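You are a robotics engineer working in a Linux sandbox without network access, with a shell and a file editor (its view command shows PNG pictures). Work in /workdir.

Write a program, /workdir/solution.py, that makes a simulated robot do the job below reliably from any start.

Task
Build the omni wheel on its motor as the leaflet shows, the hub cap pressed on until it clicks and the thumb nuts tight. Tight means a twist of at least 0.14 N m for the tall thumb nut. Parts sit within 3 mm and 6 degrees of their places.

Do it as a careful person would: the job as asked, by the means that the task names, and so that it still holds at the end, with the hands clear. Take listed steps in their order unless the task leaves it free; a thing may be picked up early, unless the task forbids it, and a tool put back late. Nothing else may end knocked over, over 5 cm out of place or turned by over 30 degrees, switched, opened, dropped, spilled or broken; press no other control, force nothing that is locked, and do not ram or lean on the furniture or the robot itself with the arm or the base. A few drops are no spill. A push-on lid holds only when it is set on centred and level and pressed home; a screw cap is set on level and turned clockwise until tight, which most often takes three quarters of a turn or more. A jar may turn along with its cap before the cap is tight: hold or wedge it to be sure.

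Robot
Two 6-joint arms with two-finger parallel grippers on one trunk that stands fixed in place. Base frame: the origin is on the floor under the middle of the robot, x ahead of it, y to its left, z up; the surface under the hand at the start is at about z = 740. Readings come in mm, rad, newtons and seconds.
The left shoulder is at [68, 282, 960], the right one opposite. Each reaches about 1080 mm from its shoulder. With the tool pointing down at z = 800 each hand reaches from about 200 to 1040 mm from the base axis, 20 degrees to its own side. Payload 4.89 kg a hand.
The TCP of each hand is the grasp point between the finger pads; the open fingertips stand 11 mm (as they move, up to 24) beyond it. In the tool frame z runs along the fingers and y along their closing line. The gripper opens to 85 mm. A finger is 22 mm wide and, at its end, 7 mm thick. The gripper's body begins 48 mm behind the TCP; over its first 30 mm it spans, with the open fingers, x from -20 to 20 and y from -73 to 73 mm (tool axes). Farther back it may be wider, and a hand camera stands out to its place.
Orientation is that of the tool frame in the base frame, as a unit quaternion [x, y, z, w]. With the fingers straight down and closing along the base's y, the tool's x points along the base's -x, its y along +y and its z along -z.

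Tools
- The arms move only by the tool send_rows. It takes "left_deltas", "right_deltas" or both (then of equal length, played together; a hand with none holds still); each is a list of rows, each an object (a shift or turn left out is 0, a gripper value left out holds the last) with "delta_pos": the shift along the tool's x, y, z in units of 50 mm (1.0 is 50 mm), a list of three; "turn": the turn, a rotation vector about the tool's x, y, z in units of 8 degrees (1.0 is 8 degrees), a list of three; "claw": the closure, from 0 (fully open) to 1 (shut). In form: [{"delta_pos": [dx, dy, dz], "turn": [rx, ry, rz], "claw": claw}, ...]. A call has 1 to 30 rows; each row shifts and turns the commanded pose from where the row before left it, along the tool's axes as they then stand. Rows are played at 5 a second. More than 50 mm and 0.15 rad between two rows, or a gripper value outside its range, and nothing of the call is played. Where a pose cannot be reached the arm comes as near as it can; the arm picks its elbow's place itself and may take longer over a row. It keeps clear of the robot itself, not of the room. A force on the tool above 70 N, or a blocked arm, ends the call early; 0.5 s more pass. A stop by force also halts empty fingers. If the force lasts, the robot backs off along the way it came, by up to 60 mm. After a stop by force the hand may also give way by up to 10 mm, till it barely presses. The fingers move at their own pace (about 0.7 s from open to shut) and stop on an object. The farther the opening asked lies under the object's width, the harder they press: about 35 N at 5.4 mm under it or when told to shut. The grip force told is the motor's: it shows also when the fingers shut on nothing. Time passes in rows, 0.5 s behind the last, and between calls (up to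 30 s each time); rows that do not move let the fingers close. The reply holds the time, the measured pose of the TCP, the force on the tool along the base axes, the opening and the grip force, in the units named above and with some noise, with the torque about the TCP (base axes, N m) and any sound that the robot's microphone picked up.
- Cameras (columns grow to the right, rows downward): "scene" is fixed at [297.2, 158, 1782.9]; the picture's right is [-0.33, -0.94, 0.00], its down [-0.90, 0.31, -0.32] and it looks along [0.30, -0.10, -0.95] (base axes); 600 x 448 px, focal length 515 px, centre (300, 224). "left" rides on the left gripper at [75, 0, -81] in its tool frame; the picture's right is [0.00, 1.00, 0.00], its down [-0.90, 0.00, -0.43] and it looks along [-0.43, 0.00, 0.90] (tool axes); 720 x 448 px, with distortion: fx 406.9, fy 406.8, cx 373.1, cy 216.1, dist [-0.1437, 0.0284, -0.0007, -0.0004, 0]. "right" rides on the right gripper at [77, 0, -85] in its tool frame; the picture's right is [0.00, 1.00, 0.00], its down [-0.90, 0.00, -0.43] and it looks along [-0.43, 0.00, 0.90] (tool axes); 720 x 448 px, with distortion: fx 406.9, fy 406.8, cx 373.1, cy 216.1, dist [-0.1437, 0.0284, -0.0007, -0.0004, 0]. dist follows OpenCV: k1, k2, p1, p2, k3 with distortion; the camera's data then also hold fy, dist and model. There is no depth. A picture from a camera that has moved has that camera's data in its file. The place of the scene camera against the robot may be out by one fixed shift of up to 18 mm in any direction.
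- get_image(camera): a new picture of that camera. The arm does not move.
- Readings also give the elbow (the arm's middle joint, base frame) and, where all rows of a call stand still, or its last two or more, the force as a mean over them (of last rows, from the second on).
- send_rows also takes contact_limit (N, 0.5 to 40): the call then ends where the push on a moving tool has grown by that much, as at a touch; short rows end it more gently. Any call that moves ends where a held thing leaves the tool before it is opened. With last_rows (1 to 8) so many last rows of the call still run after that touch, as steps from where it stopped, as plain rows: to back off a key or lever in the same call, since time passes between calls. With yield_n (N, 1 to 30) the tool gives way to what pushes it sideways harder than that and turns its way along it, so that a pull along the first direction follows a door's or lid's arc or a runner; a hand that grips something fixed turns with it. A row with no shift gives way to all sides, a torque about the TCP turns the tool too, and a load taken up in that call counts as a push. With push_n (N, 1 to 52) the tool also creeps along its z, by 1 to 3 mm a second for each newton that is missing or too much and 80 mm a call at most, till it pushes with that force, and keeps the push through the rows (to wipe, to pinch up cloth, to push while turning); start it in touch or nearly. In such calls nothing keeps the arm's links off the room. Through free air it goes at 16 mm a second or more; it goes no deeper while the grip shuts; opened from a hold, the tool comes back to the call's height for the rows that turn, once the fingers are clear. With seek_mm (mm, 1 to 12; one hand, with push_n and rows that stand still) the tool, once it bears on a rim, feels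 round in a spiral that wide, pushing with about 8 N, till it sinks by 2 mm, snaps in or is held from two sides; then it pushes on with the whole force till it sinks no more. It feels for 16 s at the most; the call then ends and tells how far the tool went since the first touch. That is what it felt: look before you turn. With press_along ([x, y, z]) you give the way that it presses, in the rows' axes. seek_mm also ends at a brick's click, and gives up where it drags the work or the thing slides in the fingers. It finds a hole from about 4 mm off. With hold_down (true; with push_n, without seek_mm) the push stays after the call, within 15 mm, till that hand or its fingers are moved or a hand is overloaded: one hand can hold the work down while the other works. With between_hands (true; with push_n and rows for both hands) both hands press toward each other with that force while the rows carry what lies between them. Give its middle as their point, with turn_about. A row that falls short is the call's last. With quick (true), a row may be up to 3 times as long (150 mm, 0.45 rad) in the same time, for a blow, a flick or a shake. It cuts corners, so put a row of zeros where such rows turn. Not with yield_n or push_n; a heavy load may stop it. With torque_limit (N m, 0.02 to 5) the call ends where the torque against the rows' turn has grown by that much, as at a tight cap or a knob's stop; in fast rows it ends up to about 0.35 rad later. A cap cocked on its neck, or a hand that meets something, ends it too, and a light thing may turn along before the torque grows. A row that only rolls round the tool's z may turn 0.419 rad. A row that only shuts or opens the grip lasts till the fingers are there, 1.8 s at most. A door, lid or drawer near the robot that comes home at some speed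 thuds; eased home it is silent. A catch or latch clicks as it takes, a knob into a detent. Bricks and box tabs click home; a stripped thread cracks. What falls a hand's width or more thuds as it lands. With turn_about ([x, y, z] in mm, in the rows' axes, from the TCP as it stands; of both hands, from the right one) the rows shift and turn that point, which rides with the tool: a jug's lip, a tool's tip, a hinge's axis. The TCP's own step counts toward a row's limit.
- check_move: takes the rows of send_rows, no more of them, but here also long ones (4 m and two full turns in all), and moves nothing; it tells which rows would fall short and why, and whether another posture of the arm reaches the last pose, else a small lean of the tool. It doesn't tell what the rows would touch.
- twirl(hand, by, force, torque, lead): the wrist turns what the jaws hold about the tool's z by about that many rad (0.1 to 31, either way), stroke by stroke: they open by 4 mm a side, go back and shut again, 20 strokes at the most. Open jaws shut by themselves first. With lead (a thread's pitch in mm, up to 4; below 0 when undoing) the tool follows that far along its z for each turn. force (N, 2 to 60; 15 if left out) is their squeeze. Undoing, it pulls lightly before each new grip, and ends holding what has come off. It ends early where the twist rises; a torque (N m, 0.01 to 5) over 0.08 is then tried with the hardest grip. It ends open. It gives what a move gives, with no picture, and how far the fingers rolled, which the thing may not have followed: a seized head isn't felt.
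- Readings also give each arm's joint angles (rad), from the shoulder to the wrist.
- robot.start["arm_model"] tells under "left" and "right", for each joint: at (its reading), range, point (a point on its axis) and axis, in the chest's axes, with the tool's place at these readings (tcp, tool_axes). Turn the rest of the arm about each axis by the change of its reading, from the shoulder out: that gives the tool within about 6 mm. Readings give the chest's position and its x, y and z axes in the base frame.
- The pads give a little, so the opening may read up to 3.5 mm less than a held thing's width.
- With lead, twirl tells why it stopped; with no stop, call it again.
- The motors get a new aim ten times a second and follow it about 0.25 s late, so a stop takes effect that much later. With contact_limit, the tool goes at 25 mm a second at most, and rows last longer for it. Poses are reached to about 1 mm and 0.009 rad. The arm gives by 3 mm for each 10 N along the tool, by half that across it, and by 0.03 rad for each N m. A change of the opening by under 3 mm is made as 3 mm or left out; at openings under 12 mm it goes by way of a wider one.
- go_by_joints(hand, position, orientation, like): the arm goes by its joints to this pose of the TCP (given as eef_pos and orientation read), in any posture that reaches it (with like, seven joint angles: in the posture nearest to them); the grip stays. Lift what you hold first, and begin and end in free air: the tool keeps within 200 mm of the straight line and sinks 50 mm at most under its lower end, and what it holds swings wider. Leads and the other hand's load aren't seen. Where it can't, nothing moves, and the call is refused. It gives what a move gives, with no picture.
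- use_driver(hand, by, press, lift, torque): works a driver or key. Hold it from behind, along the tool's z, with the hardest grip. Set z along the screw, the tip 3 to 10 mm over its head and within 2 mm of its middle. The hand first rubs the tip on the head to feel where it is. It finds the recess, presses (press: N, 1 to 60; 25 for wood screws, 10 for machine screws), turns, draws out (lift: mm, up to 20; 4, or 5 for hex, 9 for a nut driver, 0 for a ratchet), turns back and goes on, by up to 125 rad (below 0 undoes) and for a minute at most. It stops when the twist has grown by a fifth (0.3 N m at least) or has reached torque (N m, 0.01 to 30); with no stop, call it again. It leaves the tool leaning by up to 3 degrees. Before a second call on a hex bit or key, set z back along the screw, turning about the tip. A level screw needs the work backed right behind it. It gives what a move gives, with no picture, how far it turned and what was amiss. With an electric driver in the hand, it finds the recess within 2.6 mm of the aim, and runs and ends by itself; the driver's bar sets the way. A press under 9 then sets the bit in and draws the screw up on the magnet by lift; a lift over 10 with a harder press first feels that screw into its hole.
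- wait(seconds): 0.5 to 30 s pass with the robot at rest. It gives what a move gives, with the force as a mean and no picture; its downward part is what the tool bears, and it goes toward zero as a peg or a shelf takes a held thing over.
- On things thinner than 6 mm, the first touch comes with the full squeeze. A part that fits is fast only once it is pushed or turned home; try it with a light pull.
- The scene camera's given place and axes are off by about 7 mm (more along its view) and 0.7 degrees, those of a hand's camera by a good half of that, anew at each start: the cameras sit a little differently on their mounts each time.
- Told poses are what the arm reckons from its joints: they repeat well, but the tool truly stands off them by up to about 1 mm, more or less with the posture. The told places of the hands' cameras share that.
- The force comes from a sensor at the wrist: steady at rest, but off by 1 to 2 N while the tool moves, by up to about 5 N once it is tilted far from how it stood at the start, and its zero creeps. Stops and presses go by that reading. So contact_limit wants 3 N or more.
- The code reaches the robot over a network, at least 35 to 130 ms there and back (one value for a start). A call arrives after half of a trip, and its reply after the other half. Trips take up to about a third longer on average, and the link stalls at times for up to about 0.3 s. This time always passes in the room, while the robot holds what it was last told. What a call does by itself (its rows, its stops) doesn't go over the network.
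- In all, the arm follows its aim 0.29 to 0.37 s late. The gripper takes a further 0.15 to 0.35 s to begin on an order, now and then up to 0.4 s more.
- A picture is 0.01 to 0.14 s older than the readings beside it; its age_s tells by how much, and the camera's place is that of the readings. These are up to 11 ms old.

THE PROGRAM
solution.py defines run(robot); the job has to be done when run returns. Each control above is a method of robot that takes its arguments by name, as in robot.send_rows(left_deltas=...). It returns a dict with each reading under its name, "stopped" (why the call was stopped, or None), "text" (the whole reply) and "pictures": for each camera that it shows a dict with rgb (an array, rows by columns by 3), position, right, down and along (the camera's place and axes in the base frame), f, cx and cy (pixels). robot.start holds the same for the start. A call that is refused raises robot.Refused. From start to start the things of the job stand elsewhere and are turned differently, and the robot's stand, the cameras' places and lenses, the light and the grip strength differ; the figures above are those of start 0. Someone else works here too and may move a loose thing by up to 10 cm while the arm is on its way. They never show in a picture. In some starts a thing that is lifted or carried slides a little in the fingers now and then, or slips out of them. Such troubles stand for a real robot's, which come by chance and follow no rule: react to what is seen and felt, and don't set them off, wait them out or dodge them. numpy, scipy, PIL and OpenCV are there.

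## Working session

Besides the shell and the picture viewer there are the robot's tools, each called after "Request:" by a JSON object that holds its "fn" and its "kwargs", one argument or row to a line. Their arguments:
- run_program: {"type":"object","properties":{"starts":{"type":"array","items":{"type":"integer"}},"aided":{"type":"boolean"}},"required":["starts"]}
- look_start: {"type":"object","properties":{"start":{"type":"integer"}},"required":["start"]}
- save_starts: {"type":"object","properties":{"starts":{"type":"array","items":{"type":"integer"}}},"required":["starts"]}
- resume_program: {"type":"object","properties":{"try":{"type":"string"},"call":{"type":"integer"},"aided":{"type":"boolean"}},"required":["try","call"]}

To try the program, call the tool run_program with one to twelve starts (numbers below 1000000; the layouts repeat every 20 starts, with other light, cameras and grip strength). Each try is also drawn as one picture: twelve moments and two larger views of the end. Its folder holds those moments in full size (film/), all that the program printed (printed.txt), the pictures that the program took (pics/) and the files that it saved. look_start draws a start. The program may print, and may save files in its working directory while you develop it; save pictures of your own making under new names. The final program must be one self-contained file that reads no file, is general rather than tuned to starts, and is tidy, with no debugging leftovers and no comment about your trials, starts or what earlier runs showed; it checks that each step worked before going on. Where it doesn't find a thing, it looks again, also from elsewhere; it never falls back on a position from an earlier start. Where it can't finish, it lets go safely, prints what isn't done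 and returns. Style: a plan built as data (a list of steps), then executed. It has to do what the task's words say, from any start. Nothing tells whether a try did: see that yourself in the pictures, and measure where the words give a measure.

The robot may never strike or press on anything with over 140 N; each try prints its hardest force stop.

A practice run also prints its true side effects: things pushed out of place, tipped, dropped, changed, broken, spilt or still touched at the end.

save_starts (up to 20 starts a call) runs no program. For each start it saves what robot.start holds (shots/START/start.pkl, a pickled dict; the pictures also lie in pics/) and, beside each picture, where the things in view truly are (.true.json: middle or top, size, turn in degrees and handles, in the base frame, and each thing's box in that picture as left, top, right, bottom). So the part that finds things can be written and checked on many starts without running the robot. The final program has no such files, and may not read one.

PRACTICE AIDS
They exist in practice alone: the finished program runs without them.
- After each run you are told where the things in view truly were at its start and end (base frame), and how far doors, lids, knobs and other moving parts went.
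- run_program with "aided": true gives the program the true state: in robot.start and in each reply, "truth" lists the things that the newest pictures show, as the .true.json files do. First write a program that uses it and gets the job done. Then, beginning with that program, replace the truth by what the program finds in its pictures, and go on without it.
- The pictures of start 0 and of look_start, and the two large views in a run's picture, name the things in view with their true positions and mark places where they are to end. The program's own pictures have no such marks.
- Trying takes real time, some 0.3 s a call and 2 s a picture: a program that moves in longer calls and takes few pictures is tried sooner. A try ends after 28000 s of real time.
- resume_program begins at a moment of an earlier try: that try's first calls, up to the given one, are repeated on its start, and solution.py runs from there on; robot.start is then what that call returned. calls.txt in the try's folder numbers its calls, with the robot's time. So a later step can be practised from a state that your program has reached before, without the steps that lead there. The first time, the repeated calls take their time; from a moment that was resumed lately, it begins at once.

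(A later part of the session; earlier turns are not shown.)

View /workdir/runs/022_start102/film.png

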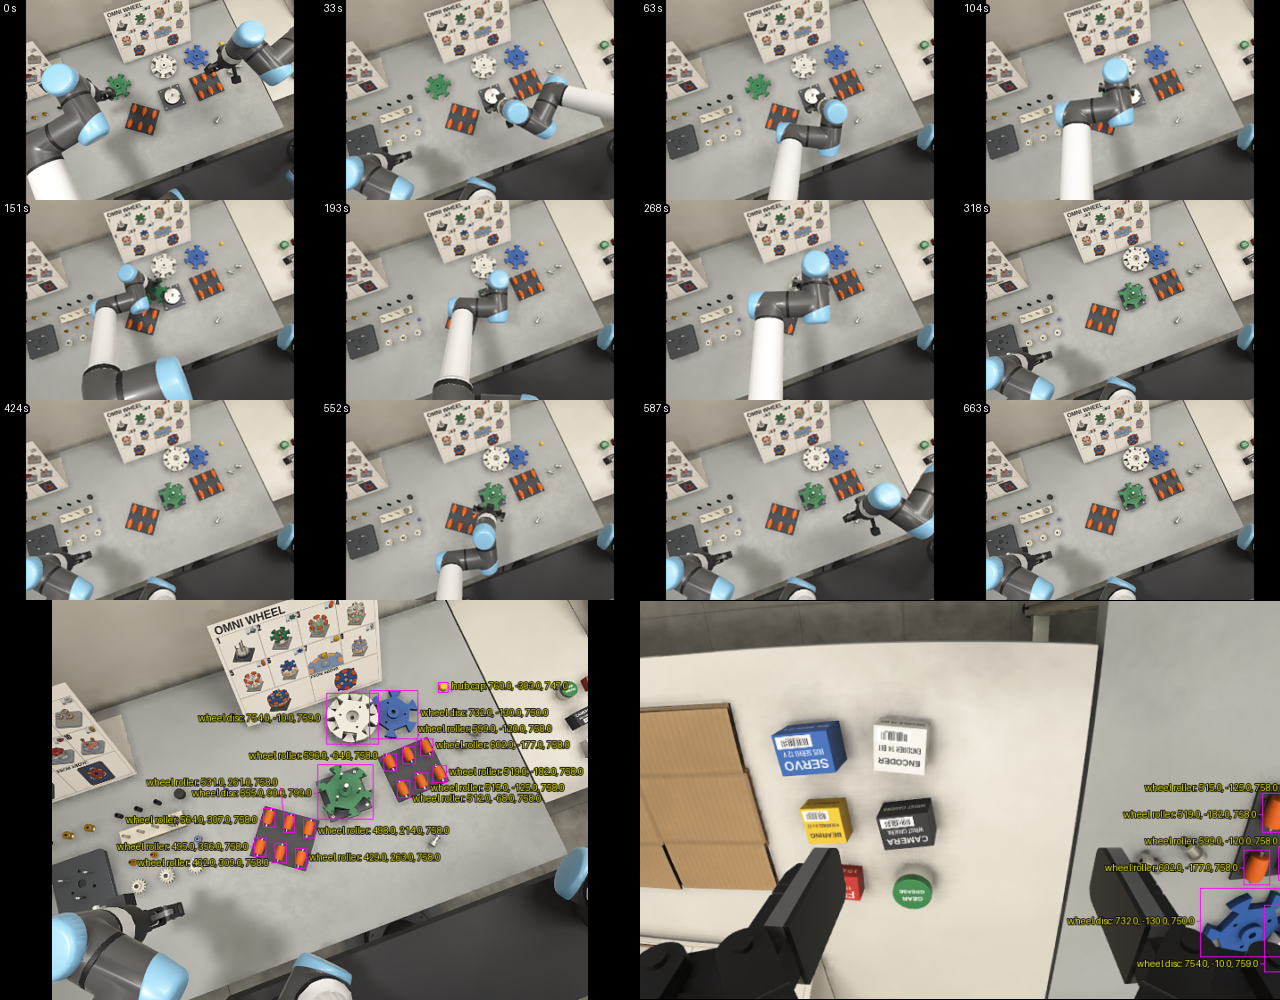

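```bash
cd /workdir && cat src/10_geometry.py src/20_shapes.py src/25_parts.py src/30_vision.py
```

```text
"""Builds the omni wheel on its motor.

Parts are found by fitting their known edges to the pictures of the hands' cameras. Each is carried
low to its seat, looked at in the fingers, lowered by touch and looked at again. PLAN, at the end,
lists the steps. Lengths are in mm and angles in degrees; a frame is a 4 x 4 matrix.
"""

import collections
import contextlib
import copy
import functools
import itertools
import re

import cv2
import numpy as np
from scipy import ndimage, optimize
from scipy.spatial.transform import Rotation

# ---------------------------------------------------------------- frames

X, Y, Z = np.eye(3)


def shift(x=0.0, y=0.0, z=0.0):
    frame = np.eye(4)
    frame[:3, 3] = x, y, z
    return frame


def turn(axis, degrees):
    frame = np.eye(4)
    frame[:3, :3] = Rotation.from_rotvec(np.radians(degrees) * axis).as_matrix()
    return frame


def inverse(frame):
    return np.linalg.inv(frame)


def carry(frame, points):
    return np.asarray(points, float) @ frame[:3, :3].T + frame[:3, 3]


def nudge(frame, step):
    """The frame moved by step[:3] and turned about its own origin by step[3:], in base axes."""
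    moved = frame.copy()
    moved[:3, :3] = Rotation.from_rotvec(step[3:]).as_matrix() @ frame[:3, :3]
    moved[:3, 3] += step[:3]
    return moved


def gap(frame, goal):
    """The step that nudges the frame onto the goal."""
    spin = Rotation.from_matrix(goal[:3, :3] @ frame[:3, :3].T).as_rotvec()
    return np.r_[goal[:3, 3] - frame[:3, 3], spin]


def heading(vector):
    return np.degrees(np.arctan2(vector[1], vector[0]))


def wrap(degrees, period=360.0):
    return (degrees + period / 2) % period - period / 2


def lean(frame):
    """Degrees between the frame's z and straight up."""
    return angle_between(frame[:3, 2], Z)


def standing(frame):
    """Whether the frame's z is more upright, or upside down, than level."""
    return abs(frame[2, 2]) > 0.7


def raised(frame, rise):
    return shift(z=rise) @ frame


def upright(x, y, z, yaw=0.0):
    return shift(x, y, z) @ turn(Z, yaw)


def lying(x, y, z, yaw):
    """A frame whose z is level and points along yaw, and whose x points down."""
    return upright(x, y, z, yaw) @ turn(Y, 90)


def polar(radius, degrees, z=0.0):
    angle = np.radians(degrees)
    return np.stack(np.broadcast_arrays(radius * np.cos(angle), radius * np.sin(angle), z), -1)


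def unit(vectors):
    return vectors / np.maximum(np.linalg.norm(vectors, axis=-1, keepdims=True), 1e-9)


def angle_between(a, b):
    return np.degrees(np.arccos(np.clip(unit(a) @ unit(b), -1, 1)))


def apart(a, b):
    """Level distance between two frames or points."""
    a, b = (np.asarray(v)[:2, 3] if np.ndim(v) == 2 else np.asarray(v)[:2] for v in (a, b))
    return float(np.hypot(*(a - b)))


# ---------------------------------------------------------------- shapes of the parts (mm)

class Lathe:
    """A body of revolution about z: a profile of (z, radius), with visible rims at some corners."""

    def __init__(self, profile, rims, at=(0, 0, 0), sides=True, spacing=2.0):
        self.z, self.r = np.array(profile, float).T
        self.rims, self.at, self.sides, self.spacing = rims, np.array(at, float), sides, spacing

    def edges(self, eye):
        found = [ring(self.r[i], self.at + self.z[i] * Z, self.spacing) for i in self.rims]
        eye = eye - self.at
        for z0, z1, r0, r1 in zip(self.z, self.z[1:], self.r, self.r[1:]):
            if not self.sides or z1 - z0 < 1.5 * self.spacing:
                continue
            slope = (r1 - r0) / (z1 - z0)
            z = np.arange(z0 + self.spacing / 2, z1 - self.spacing / 4, self.spacing)
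            cosine = (r0 + slope * (eye[2] - z0)) / max(np.hypot(*eye[:2]), 1e-6)
            if abs(cosine) < 0.98:
                for side in (-1, 1):
                    angle = heading(eye) + side * np.degrees(np.arccos(cosine))
                    points = self.at + polar(r0 + slope * (z - z0), angle, z)
                    found.append((points, np.tile(unit(polar(slope, angle, 1.0)), (len(z), 1))))
        return found

    def holds(self, points):
        x, y, z = np.moveaxis(points - self.at, -1, 0)
        within = (z > self.z[0] + 0.1) & (z < self.z[-1] - 0.1)
        return within & (np.hypot(x, y) < np.interp(z, self.z, self.r) - 0.2)


class Lines:
    """Edges that are the same from everywhere and hide nothing."""

    def __init__(self, *pieces):
        self.pieces = list(pieces)

    def edges(self, eye):
        return self.pieces

    def holds(self, points):
        return np.zeros(points.shape[:-1], bool)


class Slab:
    """The body of a disc between its six pockets; it only hides things."""

    def __init__(self, face, first_pocket):
        self.face, self.first_pocket = face, first_pocket

    def edges(self, eye):
        return []

    def holds(self, points):
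        x, y, z = np.moveaxis(points, -1, 0)
        radius, angle = np.hypot(x, y), np.radians(wrap(heading((x, y)) - self.first_pocket, 60))
        in_pocket = (radius * np.cos(angle) > POCKET_FLOOR) & (radius * np.abs(np.sin(angle)) < POCKET_HALF)
        return (z > 0.1) & (z < self.face - 0.1) & (radius < RIM) & ~in_pocket


class Screen:
    """Another part, at its frame, that only hides things."""

    def __init__(self, shape, frame):
        self.members, self.back = shape.members, inverse(frame)

    def holds(self, points):
        points = carry(self.back, points)
        return np.any([member.holds(points) for member in self.members], axis=0)


class Shape:
    def __init__(self, *members, screens=()):
        self.members, self.screens = members, tuple(screens)

    def behind(self, screens):
        return Shape(*self.members, screens=self.screens + tuple(screens))

    def edges(self, eye):
        """Points and directions of the edges that can be seen from the eye, in the shape's frame."""
        pieces = [piece for member in self.members for piece in member.edges(eye)]
        points, tangents = (np.concatenate(column) for column in zip(*pieces))
        sight = points[:, None] + unit(eye - points)[:, None] * np.arange(0.7, 90, 1.5)[:, None]
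        hidden = np.zeros(len(points), bool)
        for body in self.members + self.screens:
            hidden |= body.holds(sight).any(axis=1)
        return points[~hidden], tangents[~hidden]


def ring(radius, centre, spacing=2.0, start=0.0, end=360.0):
    count = max(3, int(np.radians(end - start) * radius / spacing))
    angles = start + (np.arange(count) + 0.5) * (end - start) / count
    return np.asarray(centre, float) + polar(radius, angles), polar(1.0, angles + 90)


def line(a, b, frame=np.eye(4), spacing=2.0):
    a, b = carry(frame, [a, b])
    count = max(1, int(np.linalg.norm(b - a) / spacing) - 1)
    share = (np.arange(count) + 1.0) / (count + 1)
    return a + share[:, None] * (b - a), np.tile(unit(b - a), (count, 1))


TABLE = 740.0
PLATE_TOP, FLANGE_TOP, STUD_TOP, SHAFT_TOP = 9.0, 45.5, 109.8, 119.8
STUD_RING, STUD_ANGLES = 35.0, (0, 120, 240)
RIM, POCKET_FLOOR, POCKET_HALF = 73.4, 47.55, 19.95
ROLLER_RING, NOTCH_HALF, NOTCH_END, NOTCH_SINK = 62.0, 3.3, 26.6, 3.5
HOLE_RADIUS, BORE_RADIUS, BOSS_RADIUS, BOSS_HEIGHT = 3.28, 6.23, 18.0, 9.05
ROLLER_RADIUS, ROLLER_HALF, AXLE_RADIUS, RACK_HEIGHT = 12.95, 18.8, 2.7, 17.8
CAP_RADIUS, CAP_HALF, CAP_DEPTH = 11.9, 6.6, 7.5
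NUT_HALF, HEAD_RADIUS, HEAD_HALF, FOOT_RADIUS, NUT_LEAD_IN = 16.1, 10.5, 5.6, 9.55, 2.3


def disc_shape(face, first_pocket, notched):
    """A disc's top outline, holes and boss; its x axis points at a stud hole."""
    pieces = [ring(HOLE_RADIUS, polar(STUD_RING, angle, face), 1.0) for angle in STUD_ANGLES]
    pieces.append(ring(BORE_RADIUS, (face + BOSS_HEIGHT) * Z, 1.2))
    mouth = np.degrees(np.arcsin(POCKET_HALF / RIM))
    wall = [(POCKET_FLOOR, POCKET_HALF), (np.sqrt(RIM ** 2 - POCKET_HALF ** 2), POCKET_HALF)]
    if notched:
        near, far = ROLLER_RING - NOTCH_HALF, ROLLER_RING + NOTCH_HALF
        wall[1:1] = [(near, POCKET_HALF), (near, NOTCH_END), (far, NOTCH_END), (far, POCKET_HALF)]
    for angle in first_pocket + 60 * np.arange(6):
        pocket = upright(0, 0, face, angle)
        pieces.append(ring(RIM, face * Z, 2.5, angle + mouth + 1, angle + 59 - mouth))
        pieces.append(line((POCKET_FLOOR, -POCKET_HALF, 0), (POCKET_FLOOR, POCKET_HALF, 0), pocket, 2.5))
        pieces += [line((a[0], side * a[1], 0), (b[0], side * b[1], 0), pocket)
                   for a, b in zip(wall, wall[1:]) for side in (-1, 1)]
    boss = Lathe([(face, BOSS_RADIUS), (face + BOSS_HEIGHT, BOSS_RADIUS)], [], sides=False)
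    return Shape(Slab(face, first_pocket), boss, Lines(*pieces))


SHAFT = Lathe([(FLANGE_TOP, 5.95), (SHAFT_TOP - 1.5, 5.95), (SHAFT_TOP, 5.0)], [2])
STUDS = Shape(*[Lathe([(FLANGE_TOP, 2.85), (STUD_TOP, 2.85)], [1], polar(STUD_RING, angle))
                for angle in STUD_ANGLES], screens=[SHAFT])
MOTOR = Shape(Lines(*[line((62, -58, PLATE_TOP), (62, 58, PLATE_TOP), turn(Z, 90 * side), 3) for side in range(4)]),
              Lines(*[ring(3.8, polar(50 * np.sqrt(2), 45 + 90 * side, 15.5), 1.2) for side in range(4)]),
              Lathe([(10, 44), (38, 44), (38.01, 41.7), (FLANGE_TOP, 41.7)], [3], sides=False), SHAFT)

ROLLER_SHAPE = Shape(Lathe([(ROLLER_HALF * t, ROLLER_RADIUS - 2.5 * t * t) for t in np.linspace(-1, 1, 9)],
                           [0, 8], spacing=1.2))
CAP_SHAPE = Shape(Lathe([(-CAP_HALF, CAP_RADIUS), (CAP_HALF - 2, CAP_RADIUS), (CAP_HALF, 10.0)], [0, 2], spacing=1.2),
                  Lines(ring(6.1, -CAP_HALF * Z, 0.8)))
NUT_SHAPE = Shape(Lathe([(-NUT_HALF, FOOT_RADIUS), (2.6 - NUT_HALF, FOOT_RADIUS), (2.61 - NUT_HALF, 6.35),
                         (NUT_HALF - 2 * HEAD_HALF - 0.01, 6.35), (NUT_HALF - 2 * HEAD_HALF, HEAD_RADIUS),
                         (NUT_HALF - 0.85, HEAD_RADIUS), (NUT_HALF, 9.9)], [0, 1, 4, 5, 6], spacing=1.2),
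                  Lines(ring(3.05, NUT_HALF * Z, 1.2), ring(3.05, -NUT_HALF * Z, 1.2)))


# ---------------------------------------------------------------- pictures and fitting

WIDE = (12, 10, 8, 6, 4, 3, 2, 2, 2)
LEVEL, FREE = (3, 3, 0.1, 0.3, 0.3, 8), (9, 9, 9, 12, 12, 12)


class Picture:
    """A picture with its camera's frame; a hand's picture also knows where its fingers are."""

    def __init__(self, data, tool=None, width=None, mount=np.eye(4)):
        self.rgb = np.asarray(data["rgb"], np.float32)
        self.soft = cv2.GaussianBlur(self.rgb, (0, 0), 0.7)
        self.focal = np.array([data["f"], data.get("fy", data["f"])], float)
        self.centre = np.array([data["cx"], data["cy"]], float)
        self.dist = np.array(data.get("dist", np.zeros(5)), float)
        self.told = camera_frame(data)
        self.frame = self.told @ mount
        self.tool, self.width = tool, width

    @property
    def eye(self):
        return self.frame[:3, 3]

    def grain(self):
        """The doubled direction of each sharp edge, as a complex number of size one at the most."""
        across, down = (cv2.Sobel(self.soft, cv2.CV_32F, *order, scale=1 / 8) for order in ((1, 0), (0, 1)))
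        doubled = ((across + 1j * down) ** 2).mean(-1)
        size = np.sqrt(np.abs(doubled)) + 1e-3
        sharp = np.maximum(size - 0.8 * cv2.GaussianBlur(size, (0, 0), 2.0), 0)
        return ndimage.gaussian_filter(doubled / size ** 2 * sharp / (sharp + 1.0), 0.6)

    def tinted(self, tint):
        """The picture with nothing left but one colour, which tint gives as weights of red, green and blue."""
        if tint is None:
            return self
        picture, table = copy.copy(self), self.table_colour()
        picture.soft = np.maximum(self.soft @ np.float32(tint * table.mean() / table), 0)[..., None].repeat(3, -1)
        return picture

    def project(self, points):
        local = (np.asarray(points, float) - self.eye) @ self.frame[:3, :3]
        depth = np.maximum(local[..., 2], 1.0)
        x, y = (np.clip(local[..., i] / depth, -1.6, 1.6) for i in (0, 1))
        k1, k2, p1, p2, k3 = self.dist
        r2 = x * x + y * y
        scale = 1 + r2 * (k1 + r2 * (k2 + r2 * k3))
        u = x * scale + 2 * p1 * x * y + p2 * (r2 + 2 * x * x)
        v = y * scale + 2 * p2 * x * y + p1 * (r2 + 2 * y * y)
        return np.stack([u, v], -1) * self.focal + self.centre

    def sample(self, pixels, image=None):
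        pixels = np.asarray(pixels, np.float32)
        image = self.soft if image is None else image
        return cv2.remap(image, pixels[..., 0], pixels[..., 1], cv2.INTER_CUBIC,
                         borderMode=cv2.BORDER_REPLICATE)

    def table_colour(self):
        """The middling colour of the picture's light, nearly grey parts."""
        pixels = self.soft[::6, ::6].reshape(-1, 3)
        pixels = pixels[np.ptp(pixels, axis=1) <= 0.25 * pixels.max(axis=1)]
        if len(pixels) < 100:
            return np.full(3, 150.0)
        brightness = pixels.mean(axis=1)
        return np.median(pixels[brightness > 0.6 * np.percentile(brightness, 85)], axis=0)

    def shows(self, points, margin=4):
        """Which points lie in the picture and are not behind a finger."""
        pixels = self.project(points)
        inside = ((pixels > margin) & (pixels < np.array(self.rgb.shape[1::-1]) - 1 - margin)).all(-1)
        if self.tool is None:
            return inside
        into_tool = inverse(self.tool)
        eye = carry(into_tool, self.eye)
        way = carry(into_tool, points) - eye
        way = np.where(np.abs(way) < 1e-6, 1e-6, way)
        for low, high in finger_boxes(self.width):
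            a, b = (low - eye) / way, (high - eye) / way
            enter, leave = np.minimum(a, b).max(-1), np.maximum(a, b).min(-1)
            inside &= ~((enter < leave) & (enter < 1) & (leave > 0))
        return inside


def camera_frame(data):
    frame = np.eye(4)
    axes = np.array([data["right"], data["down"], data["along"]], float).T
    frame[:3, :3] = Rotation.from_matrix(axes).as_matrix()
    frame[:3, 3] = data["position"]
    return frame


def fingertip(width):
    """How far the fingertips stand beyond the TCP at this opening."""
    return np.sqrt(57.5 ** 2 - (width / 2 - 5.5) ** 2) - 33.0


def finger_boxes(width):
    tip, half = fingertip(width), width / 2
    boxes = [((-12.5, half - 1.2, tip - 40), (12.5, half + 9, tip + 1.2)),
             ((-15.0, half + 5, tip - 45), (15.0, half + 22, tip - 10)),
             ((-21.0, min(half, 12), -90), (21.0, 76, tip - 40))]
    mirrored = [((a[0], -b[1], a[2]), (b[0], -a[1], b[2])) for a, b in boxes]
    return [(np.array(a), np.array(b)) for a, b in boxes + mirrored]


def seen_edges(picture, shape, frame):
    """The shape's edge points in view, their pixels, the pixels' change per mm, and the edges' directions."""
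    points, tangents = shape.edges(carry(inverse(frame), picture.eye))
    points, tangents = carry(frame, points), tangents @ frame[:3, :3].T
    seen = picture.shows(points)
    points, tangents = points[seen], tangents[seen]
    pixels = picture.project(points)
    slopes = np.stack([picture.project(points + 0.1 * axis) - pixels for axis in (X, Y, Z)], -1) / 0.1
    return points, pixels, slopes, unit(np.einsum("nij,nj->ni", slopes, tangents))


def slide(picture, shape, frame, reach, axes=(X, Y)):
    """Slides the shape by up to reach mm along two axes to where its edges match best; gives the merit too."""
    _, pixels, slopes, along = seen_edges(picture, shape, frame)
    if len(pixels) < 30:
        return 0.0, frame
    plane = np.transpose(axes)
    scale = slopes.mean(0) @ plane
    span = int(min(reach * np.abs(scale).max(), 60)) + 1
    grain = np.pad(picture.grain, span)
    wanted = -(along[:, 0] - 1j * along[:, 1]) ** 2
    merit = sum((grain[v:v + 2 * span + 1, u:u + 2 * span + 1] * way).real
                for (u, v), way in zip(np.round(pixels).astype(int), wanted)) / len(pixels)
    down, across = np.unravel_index(merit.argmax(), merit.shape)
    step = np.linalg.lstsq(scale, [across - span, down - span], rcond=0.1)[0]
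    return merit.max(), shift(*plane @ step) @ frame


def measure_edges(picture, shape, frame, reach):
    """Looks across each visible edge of the shape for the nearest strong step in the picture.

    Gives the edge points, the change of their offset per mm of shift, the offsets of the steps
    (pixels) and the strength of each step.
    """
    points, pixels, slopes, along = seen_edges(picture, shape, frame)
    if not len(points):
        return points, points, np.zeros(0), np.zeros(0)
    across = along[:, ::-1] * [-1, 1]
    offsets = np.arange(-reach - 1, reach + 1.01, 0.5)
    track = pixels[:, None] + offsets[:, None] * across[:, None]
    profile = sum(picture.sample(track + side * along[:, None]) for side in (-1.2, 0, 1.2)) / 3
    step = np.linalg.norm(profile[:, 2:] - profile[:, :-2], axis=-1) / np.sqrt(3)
    offsets = offsets[1:-1]
    peak = (step[:, 1:-1] >= step[:, :-2]) & (step[:, 1:-1] > step[:, 2:])
    merit = np.sqrt(step[:, 1:-1]) * peak * np.exp(-0.5 * (offsets[1:-1] / reach) ** 2)
    best, rows = merit.argmax(axis=1) + 1, np.arange(len(points))
    before, top, after = (step[rows, best + i] for i in (-1, 0, 1))
    fine = 0.25 * (after - before) / np.maximum(2 * top - before - after, 1e-6)
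    strength = np.where(peak.any(axis=1), top, 0.0)
    return points, np.einsum("ni,nij->nj", across, slopes), offsets[best] + np.clip(fine, -0.5, 0.5), strength


def edge_weights(offset, strength, reach):
    return np.clip((strength - 1.5) / 5, 0, 1) / (1 + (offset / max(0.45, reach / 4)) ** 2) ** 2


def agreement(pictures, shape, frame, near=1.0):
    """The share of the shape's visible edges that the pictures bear out to within near pixels."""
    marks = [measure_edges(picture, shape, frame, 1.5 + near)[2:] for picture in pictures]
    offset, strength = (np.concatenate(column) for column in zip(*marks))
    return np.sum((np.abs(offset) < near) & (strength > 2.5)) / max(len(offset), 40)


def fit(pictures, shape, frame, slack, reaches=(8, 6, 4, 3, 2, 2, 2), axes=np.eye(3)):
    """The shape's frame that best explains the pictures' edges.

    slack tells how far it may stray from the given frame: along the axes and then about them.
    """
    start = frame
    springs = np.kron(np.eye(2), axes) / (np.asarray(slack, float) * np.repeat([1, np.radians(1)], 3))
    stiffness = springs @ springs.T
    for reach in reaches:
        rows, offsets, strengths = [], [], []
        for picture in pictures:
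            points, slope, offset, strength = measure_edges(picture, shape, frame, reach)
            rows.append(np.c_[slope, np.cross(points - frame[:3, 3], slope)])
            offsets.append(offset)
            strengths.append(strength)
        rows, offset, strength = (np.concatenate(column) for column in (rows, offsets, strengths))
        step = np.zeros(6)
        for loose in (2, 1, 1):
            weighted = rows.T * edge_weights(offset - rows @ step, strength, reach * loose)
            step = np.linalg.solve(weighted @ rows + stiffness, weighted @ offset + stiffness @ gap(frame, start))
        frame = nudge(frame, step)
    return frame


def off_sight(picture, frame, other):
    """How far one frame lies beside the line of sight to the other."""
    return np.linalg.norm(np.cross(frame[:3, 3] - other[:3, 3], unit(other[:3, 3] - picture.eye)))
```

```bash
cd /workdir && cat src/40_finders.py src/45_kinds.py src/50_arm.py
```

```text
# ---------------------------------------------------------------- rough finding

WORK_AREA = (230, 960, -560, 680)
HUES = {"orange": (17, 14, 0.55), "yellow": (47, 11, 0.5), "green": (140, 35, 0.3), "blue": (220, 16, 0.38)}


class Overhead:
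    """What a picture shows of a level plane, at 1 mm a cell, with the table's colour taken out."""

    def __init__(self, picture, window, z):
        self.corner = np.array([window[0], window[2]], float)
        x, y = np.meshgrid(np.arange(*window[:2]), np.arange(*window[2:]), indexing="ij")
        points = np.stack([x, y, np.full(x.shape, z)], -1)
        shown = picture.shows(points[::3, ::3], margin=1)
        self.valid = shown.repeat(3, 0).repeat(3, 1)[:x.shape[0], :x.shape[1]]
        self.rgb = np.maximum(picture.sample(picture.project(points)), 1) / picture.table_colour()
        self.grey = self.rgb.mean(-1)

    def coloured(self, colour):
        hue, saturation, value = np.moveaxis(cv2.cvtColor(self.rgb.astype(np.float32), cv2.COLOR_RGB2HSV), -1, 0)
        if colour == "white":
            return self.valid & (saturation < 0.25) & (value > 0.7)
        middle, spread, least = HUES[colour]
        return self.valid & (np.abs(wrap(hue - middle)) < spread) & (saturation > least) & (value > 0.15)

    def place(self, cell):
        return self.corner + cell


def window_about(point, reach):
    x, y = np.round(point[:2])
    return x - reach, x + reach, y - reach, y + reach


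def ring_mean(image, inner, outer):
    distance = np.hypot(*np.mgrid[-outer:outer + 1, -outer:outer + 1])
    kernel = ((distance >= inner) & (distance <= outer)).astype(np.float32)
    return cv2.filter2D(image.astype(np.float32), -1, kernel / kernel.sum(), borderType=cv2.BORDER_REPLICATE)


def peaks(score, least, spacing, count):
    cells = np.argwhere((score == ndimage.maximum_filter(score, 2 * spacing + 1)) & (score > least))
    chosen = []
    for cell in sorted(cells, key=lambda cell: -score[tuple(cell)]):
        if len(chosen) < count and all(np.hypot(*(cell - other)) > spacing for other in chosen):
            chosen.append(cell)
    return chosen


def spot_motor(picture, window):
    """A bright round flange in a dark surround."""
    view = Overhead(picture, window, TABLE + FLANGE_TOP)
    bright, dark = view.valid & (view.grey > 0.6), view.valid & (view.grey < 0.55)
    score = ring_mean(bright, 8, 39) ** 2 * ring_mean(dark, 44, 52)
    return [upright(*view.place(cell), TABLE) for cell in peaks(score, 0.25, 50, 3)]


def spot_disc(colour, thickness, picture, window, floor):
    """A dark bore and three dark holes in a face of that colour."""
    face = Overhead(picture, window, floor + thickness)
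    boss = Overhead(picture, window, floor + thickness + BOSS_HEIGHT)
    bores = ring_mean(np.log(boss.grey), 8, 13) - ring_mean(np.log(boss.grey), 0, 4)
    bores *= boss.valid & (ring_mean(face.coloured(colour), 16, 44) > 0.55)
    holes = (ring_mean(np.log(face.grey), 5, 8) - ring_mean(np.log(face.grey), 0, 2)) * face.valid
    holes = ndimage.maximum_filter(np.clip(holes, 0, 0.6), 3)
    yaws, found = np.arange(-60, 60), []
    for cell in peaks(bores, 0.25, 10, 12):
        at = cell + polar(STUD_RING, yaws[:, None] + STUD_ANGLES)[..., :2]
        darkness = np.sqrt(ndimage.map_coordinates(holes, np.moveaxis(at, -1, 0), order=1)).sum(1)
        yaw = yaws[ndimage.gaussian_filter1d(darkness, 2, mode="wrap").argmax()]
        found.append((darkness.max() * min(bores[tuple(cell)], 1.0), upright(*face.place(cell), floor, yaw)))
    return [frame for _, frame in sorted(found, key=lambda entry: -entry[0])[:2]]


def spot_tilted_disc(colour, thickness, picture, window):
    """Frames, at any height and tilt, that put a disc's three holes and its bore on dark dots."""
    view, height = Overhead(picture, window, TABLE + 55), picture.eye[2] - TABLE - 55
    tone, circle = ring_mean(np.log(view.grey), 0, 2), np.abs(np.hypot(*np.mgrid[-9:10, -9:10]) - 8.5) < 0.6
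    darkness = (ndimage.minimum_filter(tone, footprint=circle) - tone) * view.valid
    cells = peaks(darkness * (ring_mean(view.coloured(colour), 7, 12) > 0.6), 0.08, 6, 16)
    rays = (view.place(np.reshape(cells, (-1, 2))) - picture.eye[:2]) * (1, -1) / height
    holes, found = polar(STUD_RING, STUD_ANGLES, thickness), []
    for trio in itertools.combinations(rays, 3):
        trio = np.array(sorted(trio, key=lambda ray: -heading(ray - np.mean(trio, axis=0))))
        for spin, origin in zip(*cv2.solveP3P(holes, trio, np.eye(3), None, cv2.SOLVEPNP_P3P)[1:]):
            seen = nudge(np.eye(4), np.nan_to_num(np.r_[origin, spin].ravel()))
            bore, frame = carry(seen, (thickness + BOSS_HEIGHT) * Z), shift(*picture.eye) @ turn(X, 180) @ seen
            if (lean(frame) < 95 and -20 < frame[2, 3] - TABLE < SHAFT_TOP + 20
                    and np.linalg.norm(rays * bore[2] - bore[:2], axis=1).min() < 5):
                found.append(frame)
    return found


def spot_patches(colour, radius, picture, window, floor):
    """Patches of that colour that are as large as a thing of that radius."""
    view = Overhead(picture, window, floor + radius)
    score = cv2.GaussianBlur(view.coloured(colour).astype(np.float32), (0, 0), 0.65 * radius)
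    return [upright(*view.place(cell), floor) for cell in peaks(score, 0.5, int(1.4 * radius), 20)]


def spot_metal(picture, window, floor):
    """Small colourless patches that have much detail in a plain surround, or are pale in a dark or gaudy one."""
    view = Overhead(picture, window, floor + HEAD_RADIUS)
    tone = np.log(view.grey)
    detail = np.abs(cv2.GaussianBlur(tone, (0, 0), 1.0) - cv2.GaussianBlur(tone, (0, 0), 3.0))
    dark = cv2.morphologyEx((view.grey < 0.56).astype(np.uint8), cv2.MORPH_OPEN, np.ones((11, 11), np.uint8))
    gaudy = ndimage.binary_opening(np.ptp(view.rgb, axis=-1) > 0.3 * view.rgb.max(-1), iterations=2)
    plain = ~ndimage.binary_dilation(dark | gaudy | ~view.valid, iterations=7)
    detail = np.minimum(detail, 0.08) * plain
    score = ring_mean(detail, 0, 15) - 1.5 * ring_mean(detail, 24, 34)
    cells = peaks(score * (ring_mean(plain, 0, 10) > 0.7), 0.012, 22, 10)
    pale = np.clip(view.rgb.min(-1), 0.55, 1.3).astype(np.float32)
    pale = cv2.morphologyEx(pale, cv2.MORPH_TOPHAT, cv2.getStructuringElement(cv2.MORPH_ELLIPSE, (27, 27)))
    score = (ring_mean(pale, 0, 13) - ring_mean(pale, 24, 32)) * view.valid
    cells += peaks(score * (ring_mean(dark | gaudy, 0, 25) > 0.05), 0.04, 22, 8)
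    return [upright(*view.place(cell), floor) for cell in cells]


# ---------------------------------------------------------------- the kinds of part and their seats

# The fingers hold width, come down at opening, and reach beyond a point at z = at on the part's axis.
# They shut on a round stretch of 2 * half in length or, with ends, on the two ends of the part.
Grip = collections.namedtuple("Grip", "width opening at half beyond ends")


class Kind:
    """A kind of loose part, with its axis along z.

    size is its radius and its lowest and highest z. rests are the ways in which it can rest on a
    floor, the usual one first. twins turn it so that it looks the same. It is seated with its first grip.
    tint picks out its colour.
    """

    def __init__(self, name, shape, spot, size, rests, twins, grips, tint=None):
        self.name, self.shape, self.spot, self.size, self.tint = name, shape, spot, size, tint
        self.rests, self.twins, self.grips = rests, twins, grips
        self.round = len(twins) > len(STUD_ANGLES)
        radius, low, high = size
        self.hull = np.concatenate([polar(radius, np.arange(0, 360, 20), z) for z in (low, high)])

    def posts(self, frame):
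        """Upright cylinders (x, y, radius, top) that cover the part."""
        radius, low, high = self.size
        if standing(frame):
            return [(*frame[:2, 3], radius, carry(frame, self.hull)[:, 2].max())]
        along = max(high - radius, 0) * np.array([-Z, 0 * Z, Z])
        return [(x, y, radius, z + radius) for x, y, z in carry(frame, along)]

    def rests_on_table(self, frame):
        return any(abs(frame[2, 3] - TABLE - rest[2, 3]) < 1 and abs(lean(frame) - lean(rest)) < 3
                   for rest in self.rests)

    def candidates(self, picture, window, floors):
        """The best frame for each spot that looks like such a part; with several floors it may be tilted."""
        rests, found = self.rests, []
        if len(floors) > 1 and self is ROLLER:
            rests = [rests[-1] @ turn(Y, tilt) for tilt in (0, -18, 18, -38, 38, -64, 64, 90)]
        attitudes = [turn(Z, yaw) @ rest for rest in rests
                     for yaw in ([0] if standing(rest) else range(0, 180 if self is ROLLER else 360, 12))]
        for spot in [spot for floor in floors for spot in self.spot(picture, window, floor)]:
            guesses = [slide(picture, self.shape, spot @ attitude, 12) for attitude in attitudes]
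            guesses = [guess for _, guess in sorted(guesses, key=lambda entry: -entry[0])[:4]]
            frames = [fit([picture], self.shape, guess, LEVEL, (3, 2, 2, 2)) for guess in guesses]
            if len(floors) > 1:
                frames += [fit([picture], self.shape, guess, FREE, WIDE) for guess in guesses]
            found.append(max(frames, key=lambda frame: slide(picture, self.shape, frame, 0)[0]))
        return found


class Disc(Kind):
    def __init__(self, colour, face, level, first_pocket, notched, most_lean):
        super().__init__(colour + " disc", disc_shape(face, first_pocket, notched),
                         functools.partial(spot_disc, colour, face), (RIM, 0, face + BOSS_HEIGHT),
                         [np.eye(4)], [turn(Z, angle) for angle in STUD_ANGLES],
                         [Grip(2 * BOSS_RADIUS, 50, face + BOSS_HEIGHT / 2, BOSS_HEIGHT / 2, 3.5, False)])
        self.colour, self.face = colour, face
        self.seat = Seat(self, shift(z=level), None, SHAFT_TOP - level, (-1.5, 1.5), most_lean, (5, 5, 5, 3, 3, 3))
        self.pockets = [Seat(ROLLER, turn(Z, first_pocket + 60 * n) @ lying(ROLLER_RING, 0, face - NOTCH_SINK, 90),
                             self, 14, (-2.5, 2.5), 2, (0.6, 0.6, 1, 2, 2, 2)) for n in range(6 if notched else 0)]

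    def posts(self, frame):
        x, y, z = frame[:3, 3]
        return [(x, y, RIM, z + self.face), (x, y, BOSS_RADIUS, z + self.face + BOSS_HEIGHT)]

    def candidates(self, picture, window, floors):
        found = super().candidates(picture, window, (TABLE,))
        if not any(agreement([picture], self.shape, frame) > 0.8 for frame in found):
            guesses = spot_tilted_disc(self.colour, self.face, picture, window)
            guesses.sort(key=lambda guess: -agreement([picture], self.shape, guess, 3))
            found += [fit([picture], self.shape, guess, FREE, WIDE) for guess in guesses[:4]]
        return sorted(found, key=lambda frame: -agreement([picture], self.shape, frame))[:1]


class Seat:
    """Where a part belongs: a frame on the disc that bears it, or on the motor.

    The part meets its seat entry mm above that frame, counts as seated within the heights of play,
    and may be put there by a hand that leans by up to lean degrees. slack is that of the fit to a picture.
    """

    def __init__(self, kind, frame, disc, entry, play, lean, slack=(0.2, 0.2, 5, 2, 2, 2)):
        self.kind, self.frame, self.disc = kind, frame, disc
        self.entry, self.play, self.lean, self.slack = entry, play, lean, slack


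PINCH = Grip(25, 60, 0, 7, 4, False)  # takes any small part, however it is turned
SPINS = [turn(Z, angle) for angle in range(0, 360, 15)]
FLIP = turn(X, 180)

ROLLER = Kind("roller", ROLLER_SHAPE, functools.partial(spot_patches, "orange", ROLLER_RADIUS),
              (ROLLER_RADIUS, -ROLLER_HALF, ROLLER_HALF),
              [lying(0, 0, RACK_HEIGHT, 0), lying(0, 0, ROLLER_RADIUS, 0)],
              SPINS + [FLIP @ spin for spin in SPINS],
              [Grip(2 * ROLLER_HALF, 45.5, 0, ROLLER_HALF, -AXLE_RADIUS - 0.4, True),
               Grip(2 * ROLLER_RADIUS, 38, 0, ROLLER_HALF, 5, False)], X - Z)
CAP = Kind("hub cap", CAP_SHAPE, functools.partial(spot_patches, "yellow", CAP_RADIUS - 1),
           (CAP_RADIUS, -CAP_HALF, CAP_HALF),
           [shift(z=CAP_HALF), lying(0, 0, CAP_RADIUS, 0), shift(z=CAP_HALF) @ FLIP], SPINS,
           [Grip(2 * CAP_RADIUS, 38, 0, CAP_HALF, 4.1, False)])
NUT = Kind("thumb nut", NUT_SHAPE, spot_metal, (HEAD_RADIUS, -NUT_HALF, NUT_HALF),
           [lying(0, 0, 10.0, 0) @ turn(Y, -2.5), shift(z=NUT_HALF), shift(z=NUT_HALF) @ FLIP], SPINS,
           [Grip(2 * HEAD_RADIUS, 34, NUT_HALF - HEAD_HALF, HEAD_HALF, 6, False),
            Grip(2 * NUT_HALF, 42, 0, NUT_HALF, 5, True)])

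GREEN = Disc("green", 17.1, 45.9, 30, True, 4)
WHITE = Disc("white", 27.2, 63.3, 0, True, 11)
BLUE = Disc("blue", 11.8, 90.5, 0, False, 11)
DISCS = (GREEN, WHITE, BLUE)

CAP_SEAT = Seat(CAP, shift(z=SHAFT_TOP - CAP_DEPTH + CAP_HALF), None, CAP_DEPTH, (-1.5, 4), 66)
NUT_SEATS = [Seat(NUT, shift(*polar(STUD_RING, angle, STUD_TOP - NUT_LEAD_IN + NUT_HALF)), None,
                  NUT_LEAD_IN, (-8, 1.3), 66) for angle in STUD_ANGLES]


def recognise(picture, kind, window, floors, least, guesses=()):
    """The frames of the parts of that kind that the picture shows in the window or at a guess, the surest first."""
    found, tinted = kind.candidates(picture, window, floors), picture.tinted(kind.tint)
    for guess, tilt in itertools.product(guesses, (0, -10, 10, -20, 20)):
        start = slide(picture, kind.shape, guess @ turn(Y, tilt), 15)[1]
        found.append(fit([picture], kind.shape, start, FREE, (4, 3, 2, 2, 2)))
    shares, chosen = [agreement([tinted], kind.shape, frame) for frame in found], []
    for index in np.argsort(shares)[::-1]:
        if shares[index] > least and all(off_sight(picture, found[index], other) > 8 for other in chosen):
            chosen.append(found[index])
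    return chosen


# ---------------------------------------------------------------- the arms

DOWN = turn(Y, 180)
LENS_SLANT = 25.5
LENS = shift(76, 0, -83) @ turn(Z, 90) @ turn(X, -LENS_SLANT)
OPEN, PAD_HALF = 85.0, 11.5
PARK = np.array([400, 560, TABLE + 280])
TOOL_LENGTH, WRIST_LINK, WRIST_OFFSET, WRIST_RADIUS, FULL_STRETCH = 242.0, 100.0, 133.0, 60.0, 815.0

# What a hand holds: held is the part's frame in the tool's frame, and origin the tool frame that puts it back.
Load = collections.namedtuple("Load", "kind grip held origin")
# spare is the room left to the arm's nearest limit, and yaw is counted on past half a turn as the wrist rolls.
Posture = collections.namedtuple("Posture", "spare stretch roll yaw wrist_joints")


class Trouble(Exception):
    """A try at a step went wrong; the step is begun anew from what can be seen."""


def pointing_down(point, yaw, pitch=0.0):
    """A tool frame with its camera behind the heading yaw, and the fingers swung ahead by pitch."""
    return upright(*point, yaw) @ turn(Y, -pitch) @ DOWN


def tool_lean(frame):
    return lean(frame @ DOWN)


def row_between(start, goal):
    local = gap(np.eye(4), inverse(start) @ goal)
    return {"delta_pos": (local[:3] / 50).tolist(), "turn": (np.degrees(local[3:]) / 8).tolist()}


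@functools.lru_cache(maxsize=None)
def hand_points(width):
    """Points all over the hand at this opening, in the tool's frame."""
    tip, half = fingertip(width), width / 2
    boxes = [((-PAD_HALF, half, tip - 38), (PAD_HALF, half + 8, tip), 4),
             ((-12, half + 5, tip - 42), (12, half + 13, tip - 6), 5),
             ((-19, 0, tip - 68), (19, half + 33, tip - 42.5), 10),
             ((-21, 0, -103), (21, 62 + half / 3.5, tip - 68), 14),
             ((-38, 0, -250), (38, 38, -100), 20),
             ((-57, 0, -122), (-30, 20, -82), 14),
             ((60, 0, -118), (99, 25, -82), 14)]
    grids = [itertools.product(*[np.linspace(a, b, int((b - a) / step) + 2) for a, b in zip(low, high)])
             for low, high, step in boxes]
    points = np.array(list(itertools.chain(*grids)))
    return np.concatenate([points, points * (1, -1, 1)])


class Arm:
    """One arm. aim is its commanded tool frame; mount and motor are what its camera has learnt."""

    def __init__(self, robot, readings, sounds, name):
        self.robot, self.readings, self.sounds, self.name = robot, readings, sounds, name
        self.base = np.add(readings["chest position"], readings["arm_model"][name]["point"][0])
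        self.side = np.sign(self.base[1])
        self.other_arm = np.linspace(self.base[:2] * (1, -1), PARK[:2] * (1, -self.side), 4)
        self.bias, self.mount, self.motor = np.zeros(3), np.eye(4), None
        self.aim, self.load, self.parked = self.frame, None, False
        self.trying, self.spurned = [], []  # the tool frame at which it is to grasp or let go, and those that failed

    @property
    def frame(self):
        frame = shift(*(self.readings[self.name + "_eef_pos"] + self.bias))
        frame[:3, :3] = Rotation.from_quat(self.readings[self.name + "_orientation"]).as_matrix()
        return frame

    @property
    def width(self):
        return self.readings[self.name + "_width"]

    def azimuth(self, point):
        return heading(np.subtract(point[:2], self.base[:2]))

    def posture(self, frame):
        wrist = frame[:3, 3] - TOOL_LENGTH * frame[:3, 2]
        distance = max(apart(wrist, self.base), WRIST_OFFSET)
        plane = self.azimuth(wrist) + self.side * np.degrees(np.arcsin(WRIST_OFFSET / distance))
        ahead, sideways = polar(1.0, plane), polar(1.0, plane + 90)
        link = unit(np.cross(frame[:3, 2], sideways))
        bend = 90 - abs(angle_between(frame[:3, 2], sideways) - 90)
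        inner = wrist - WRIST_LINK * link
        stretch = np.hypot((inner - self.base) @ ahead, inner[2] - self.base[2])
        roll = heading(-link @ frame[:3, :2])
        yaw = plane + roll + wrap(heading(frame[:3, 1]) - 90 - plane - roll)
        joints = np.array([wrist, inner, inner + self.side * WRIST_OFFSET * sideways])
        to_other = np.linalg.norm(np.r_[joints[:, :2], [frame[:2, 3]]][:, None] - self.other_arm, axis=-1)
        spare = min(FULL_STRETCH - stretch, stretch - 200, distance - 180, (to_other - (290, 250, 210, 210)).min(),
                    2 * (160 - abs(roll)), 3 * (bend - 22))
        return Posture(spare, stretch, roll, yaw, joints)

    def body(self, frame, width):
        """Points all over the hand and the wrist at this tool frame."""
        shell = WRIST_RADIUS * np.array([X, -X, Y, -Y, -Z])
        wrist = (self.posture(frame).wrist_joints[:, None] + shell).reshape(-1, 3)
        return np.concatenate([carry(frame, hand_points(round(width))), wrist])

    def within_reach(self, frame):
        """The frame, drawn in as far as the arm's length demands."""
        for _ in range(25):
            if self.posture(frame).stretch > FULL_STRETCH - 3:
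                frame = shift(*polar(-5.0, self.azimuth(frame[:3, 3]))) @ frame
        return frame

    def way(self, start, goal, pace):
        """Tool frames from start to goal, one row apart."""
        yaws = self.posture(start).yaw, self.posture(goal).yaw
        first, last = turn(Z, -yaws[0]) @ start, turn(Z, -yaws[1]) @ goal
        tipping, stride = gap(first, last), goal[:3, 3] - start[:3, 3]
        swing = abs(yaws[1] - yaws[0]) + np.degrees(np.linalg.norm(tipping[3:]))
        count = max(1, int(np.ceil(max(np.linalg.norm(stride) / pace, swing / 7.5) - 0.02)))
        frames = []
        for share in np.linspace(0, 1, count + 1):
            frames.append(turn(Z, np.interp(share, (0, 1), yaws)) @ nudge(first, share * tipping))
            frames[-1][:3, 3] = start[:3, 3] + share * stride
        return frames

    def call(self, control, **arguments):
        """Works one of the robot's controls; gives why it was stopped, if it was."""
        reply = getattr(self.robot, control)(**arguments)
        self.readings.update(reply)
        self.sounds += re.findall(r"heard: (.*)", reply["text"])
        if reply["stopped"]:
            self.aim = self.frame
        if self.load and abs(self.width - self.load.grip.width) > 4.5:
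            self.trying = []
            raise Trouble(f"the {self.load.kind.name} slipped")
        return reply["stopped"]

    def send(self, rows, **options):
        for first in range(0, len(rows), 30):
            stopped = self.call("send_rows", **{self.name + "_deltas": rows[first:first + 30]}, **options)
            if stopped:
                return stopped
        return None

    def follow(self, goals, pace, rest=0, **options):
        rows = []
        for goal in goals:
            way = self.way(self.aim, goal, pace)
            rows += [row_between(a, b) for a, b in zip(way, way[1:])]
            self.aim = goal
        self.parked = False
        return self.send(rows + [{}] * rest, **options)

    def move(self, *goals, pace=48.0):
        """Goes through these tool frames in free air."""
        start = self.aim
        stopped = self.follow(goals, pace, rest=1)
        miss = gap(goals[-1], self.frame)
        if stopped or np.linalg.norm(miss[:3]) > 6:
            self.aim = self.frame
            raise Trouble(stopped or f"the {self.name} arm fell short")
        if np.linalg.norm(gap(start, self.aim)[:3]) > 40:
            self.aim = nudge(self.aim, 0.5 * miss)

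    def feel(self, goal, limit, pace):
        """Goes slowly to the goal; true if something pushed back with limit newtons first."""
        stopped = self.follow([goal], pace, contact_limit=limit)
        if stopped and "as much as was asked" not in stopped:
            raise Trouble(stopped)
        return bool(stopped)

    def feel_down(self, depth, limit, pace, up=Z):
        return self.feel(shift(*-depth * up) @ self.aim, limit, pace)

    def settle(self, goal, tolerance):
        """Goes to a nearby goal and nudges the tool until it reads within tolerance of it."""
        for gain in (1.0, 0.8, 0.8, 0.8, 0.8, 0.8, 0.8):
            miss = gap(self.frame, goal)
            if np.abs(miss[:3] @ goal[:3, :3]).max() <= tolerance and np.linalg.norm(miss[3:]) < 0.008:
                return
            self.move(nudge(self.aim, gain * miss), pace=8)

    def grip(self, width):
        self.send([{"claw": float(np.clip(1 - width / OPEN, 0, 1))}])

    def release(self):
        """Opens a little and draws the fingers up clear of what they held."""
        self.load, self.trying = None, []
        self.grip(self.width + 7.5)
        self.move(raised(self.aim, 14), pace=7)

    def look(self):
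        data = self.robot.get_image(camera=self.name)["pictures"][self.name]
        return Picture(data, self.frame, self.width, self.mount)
```

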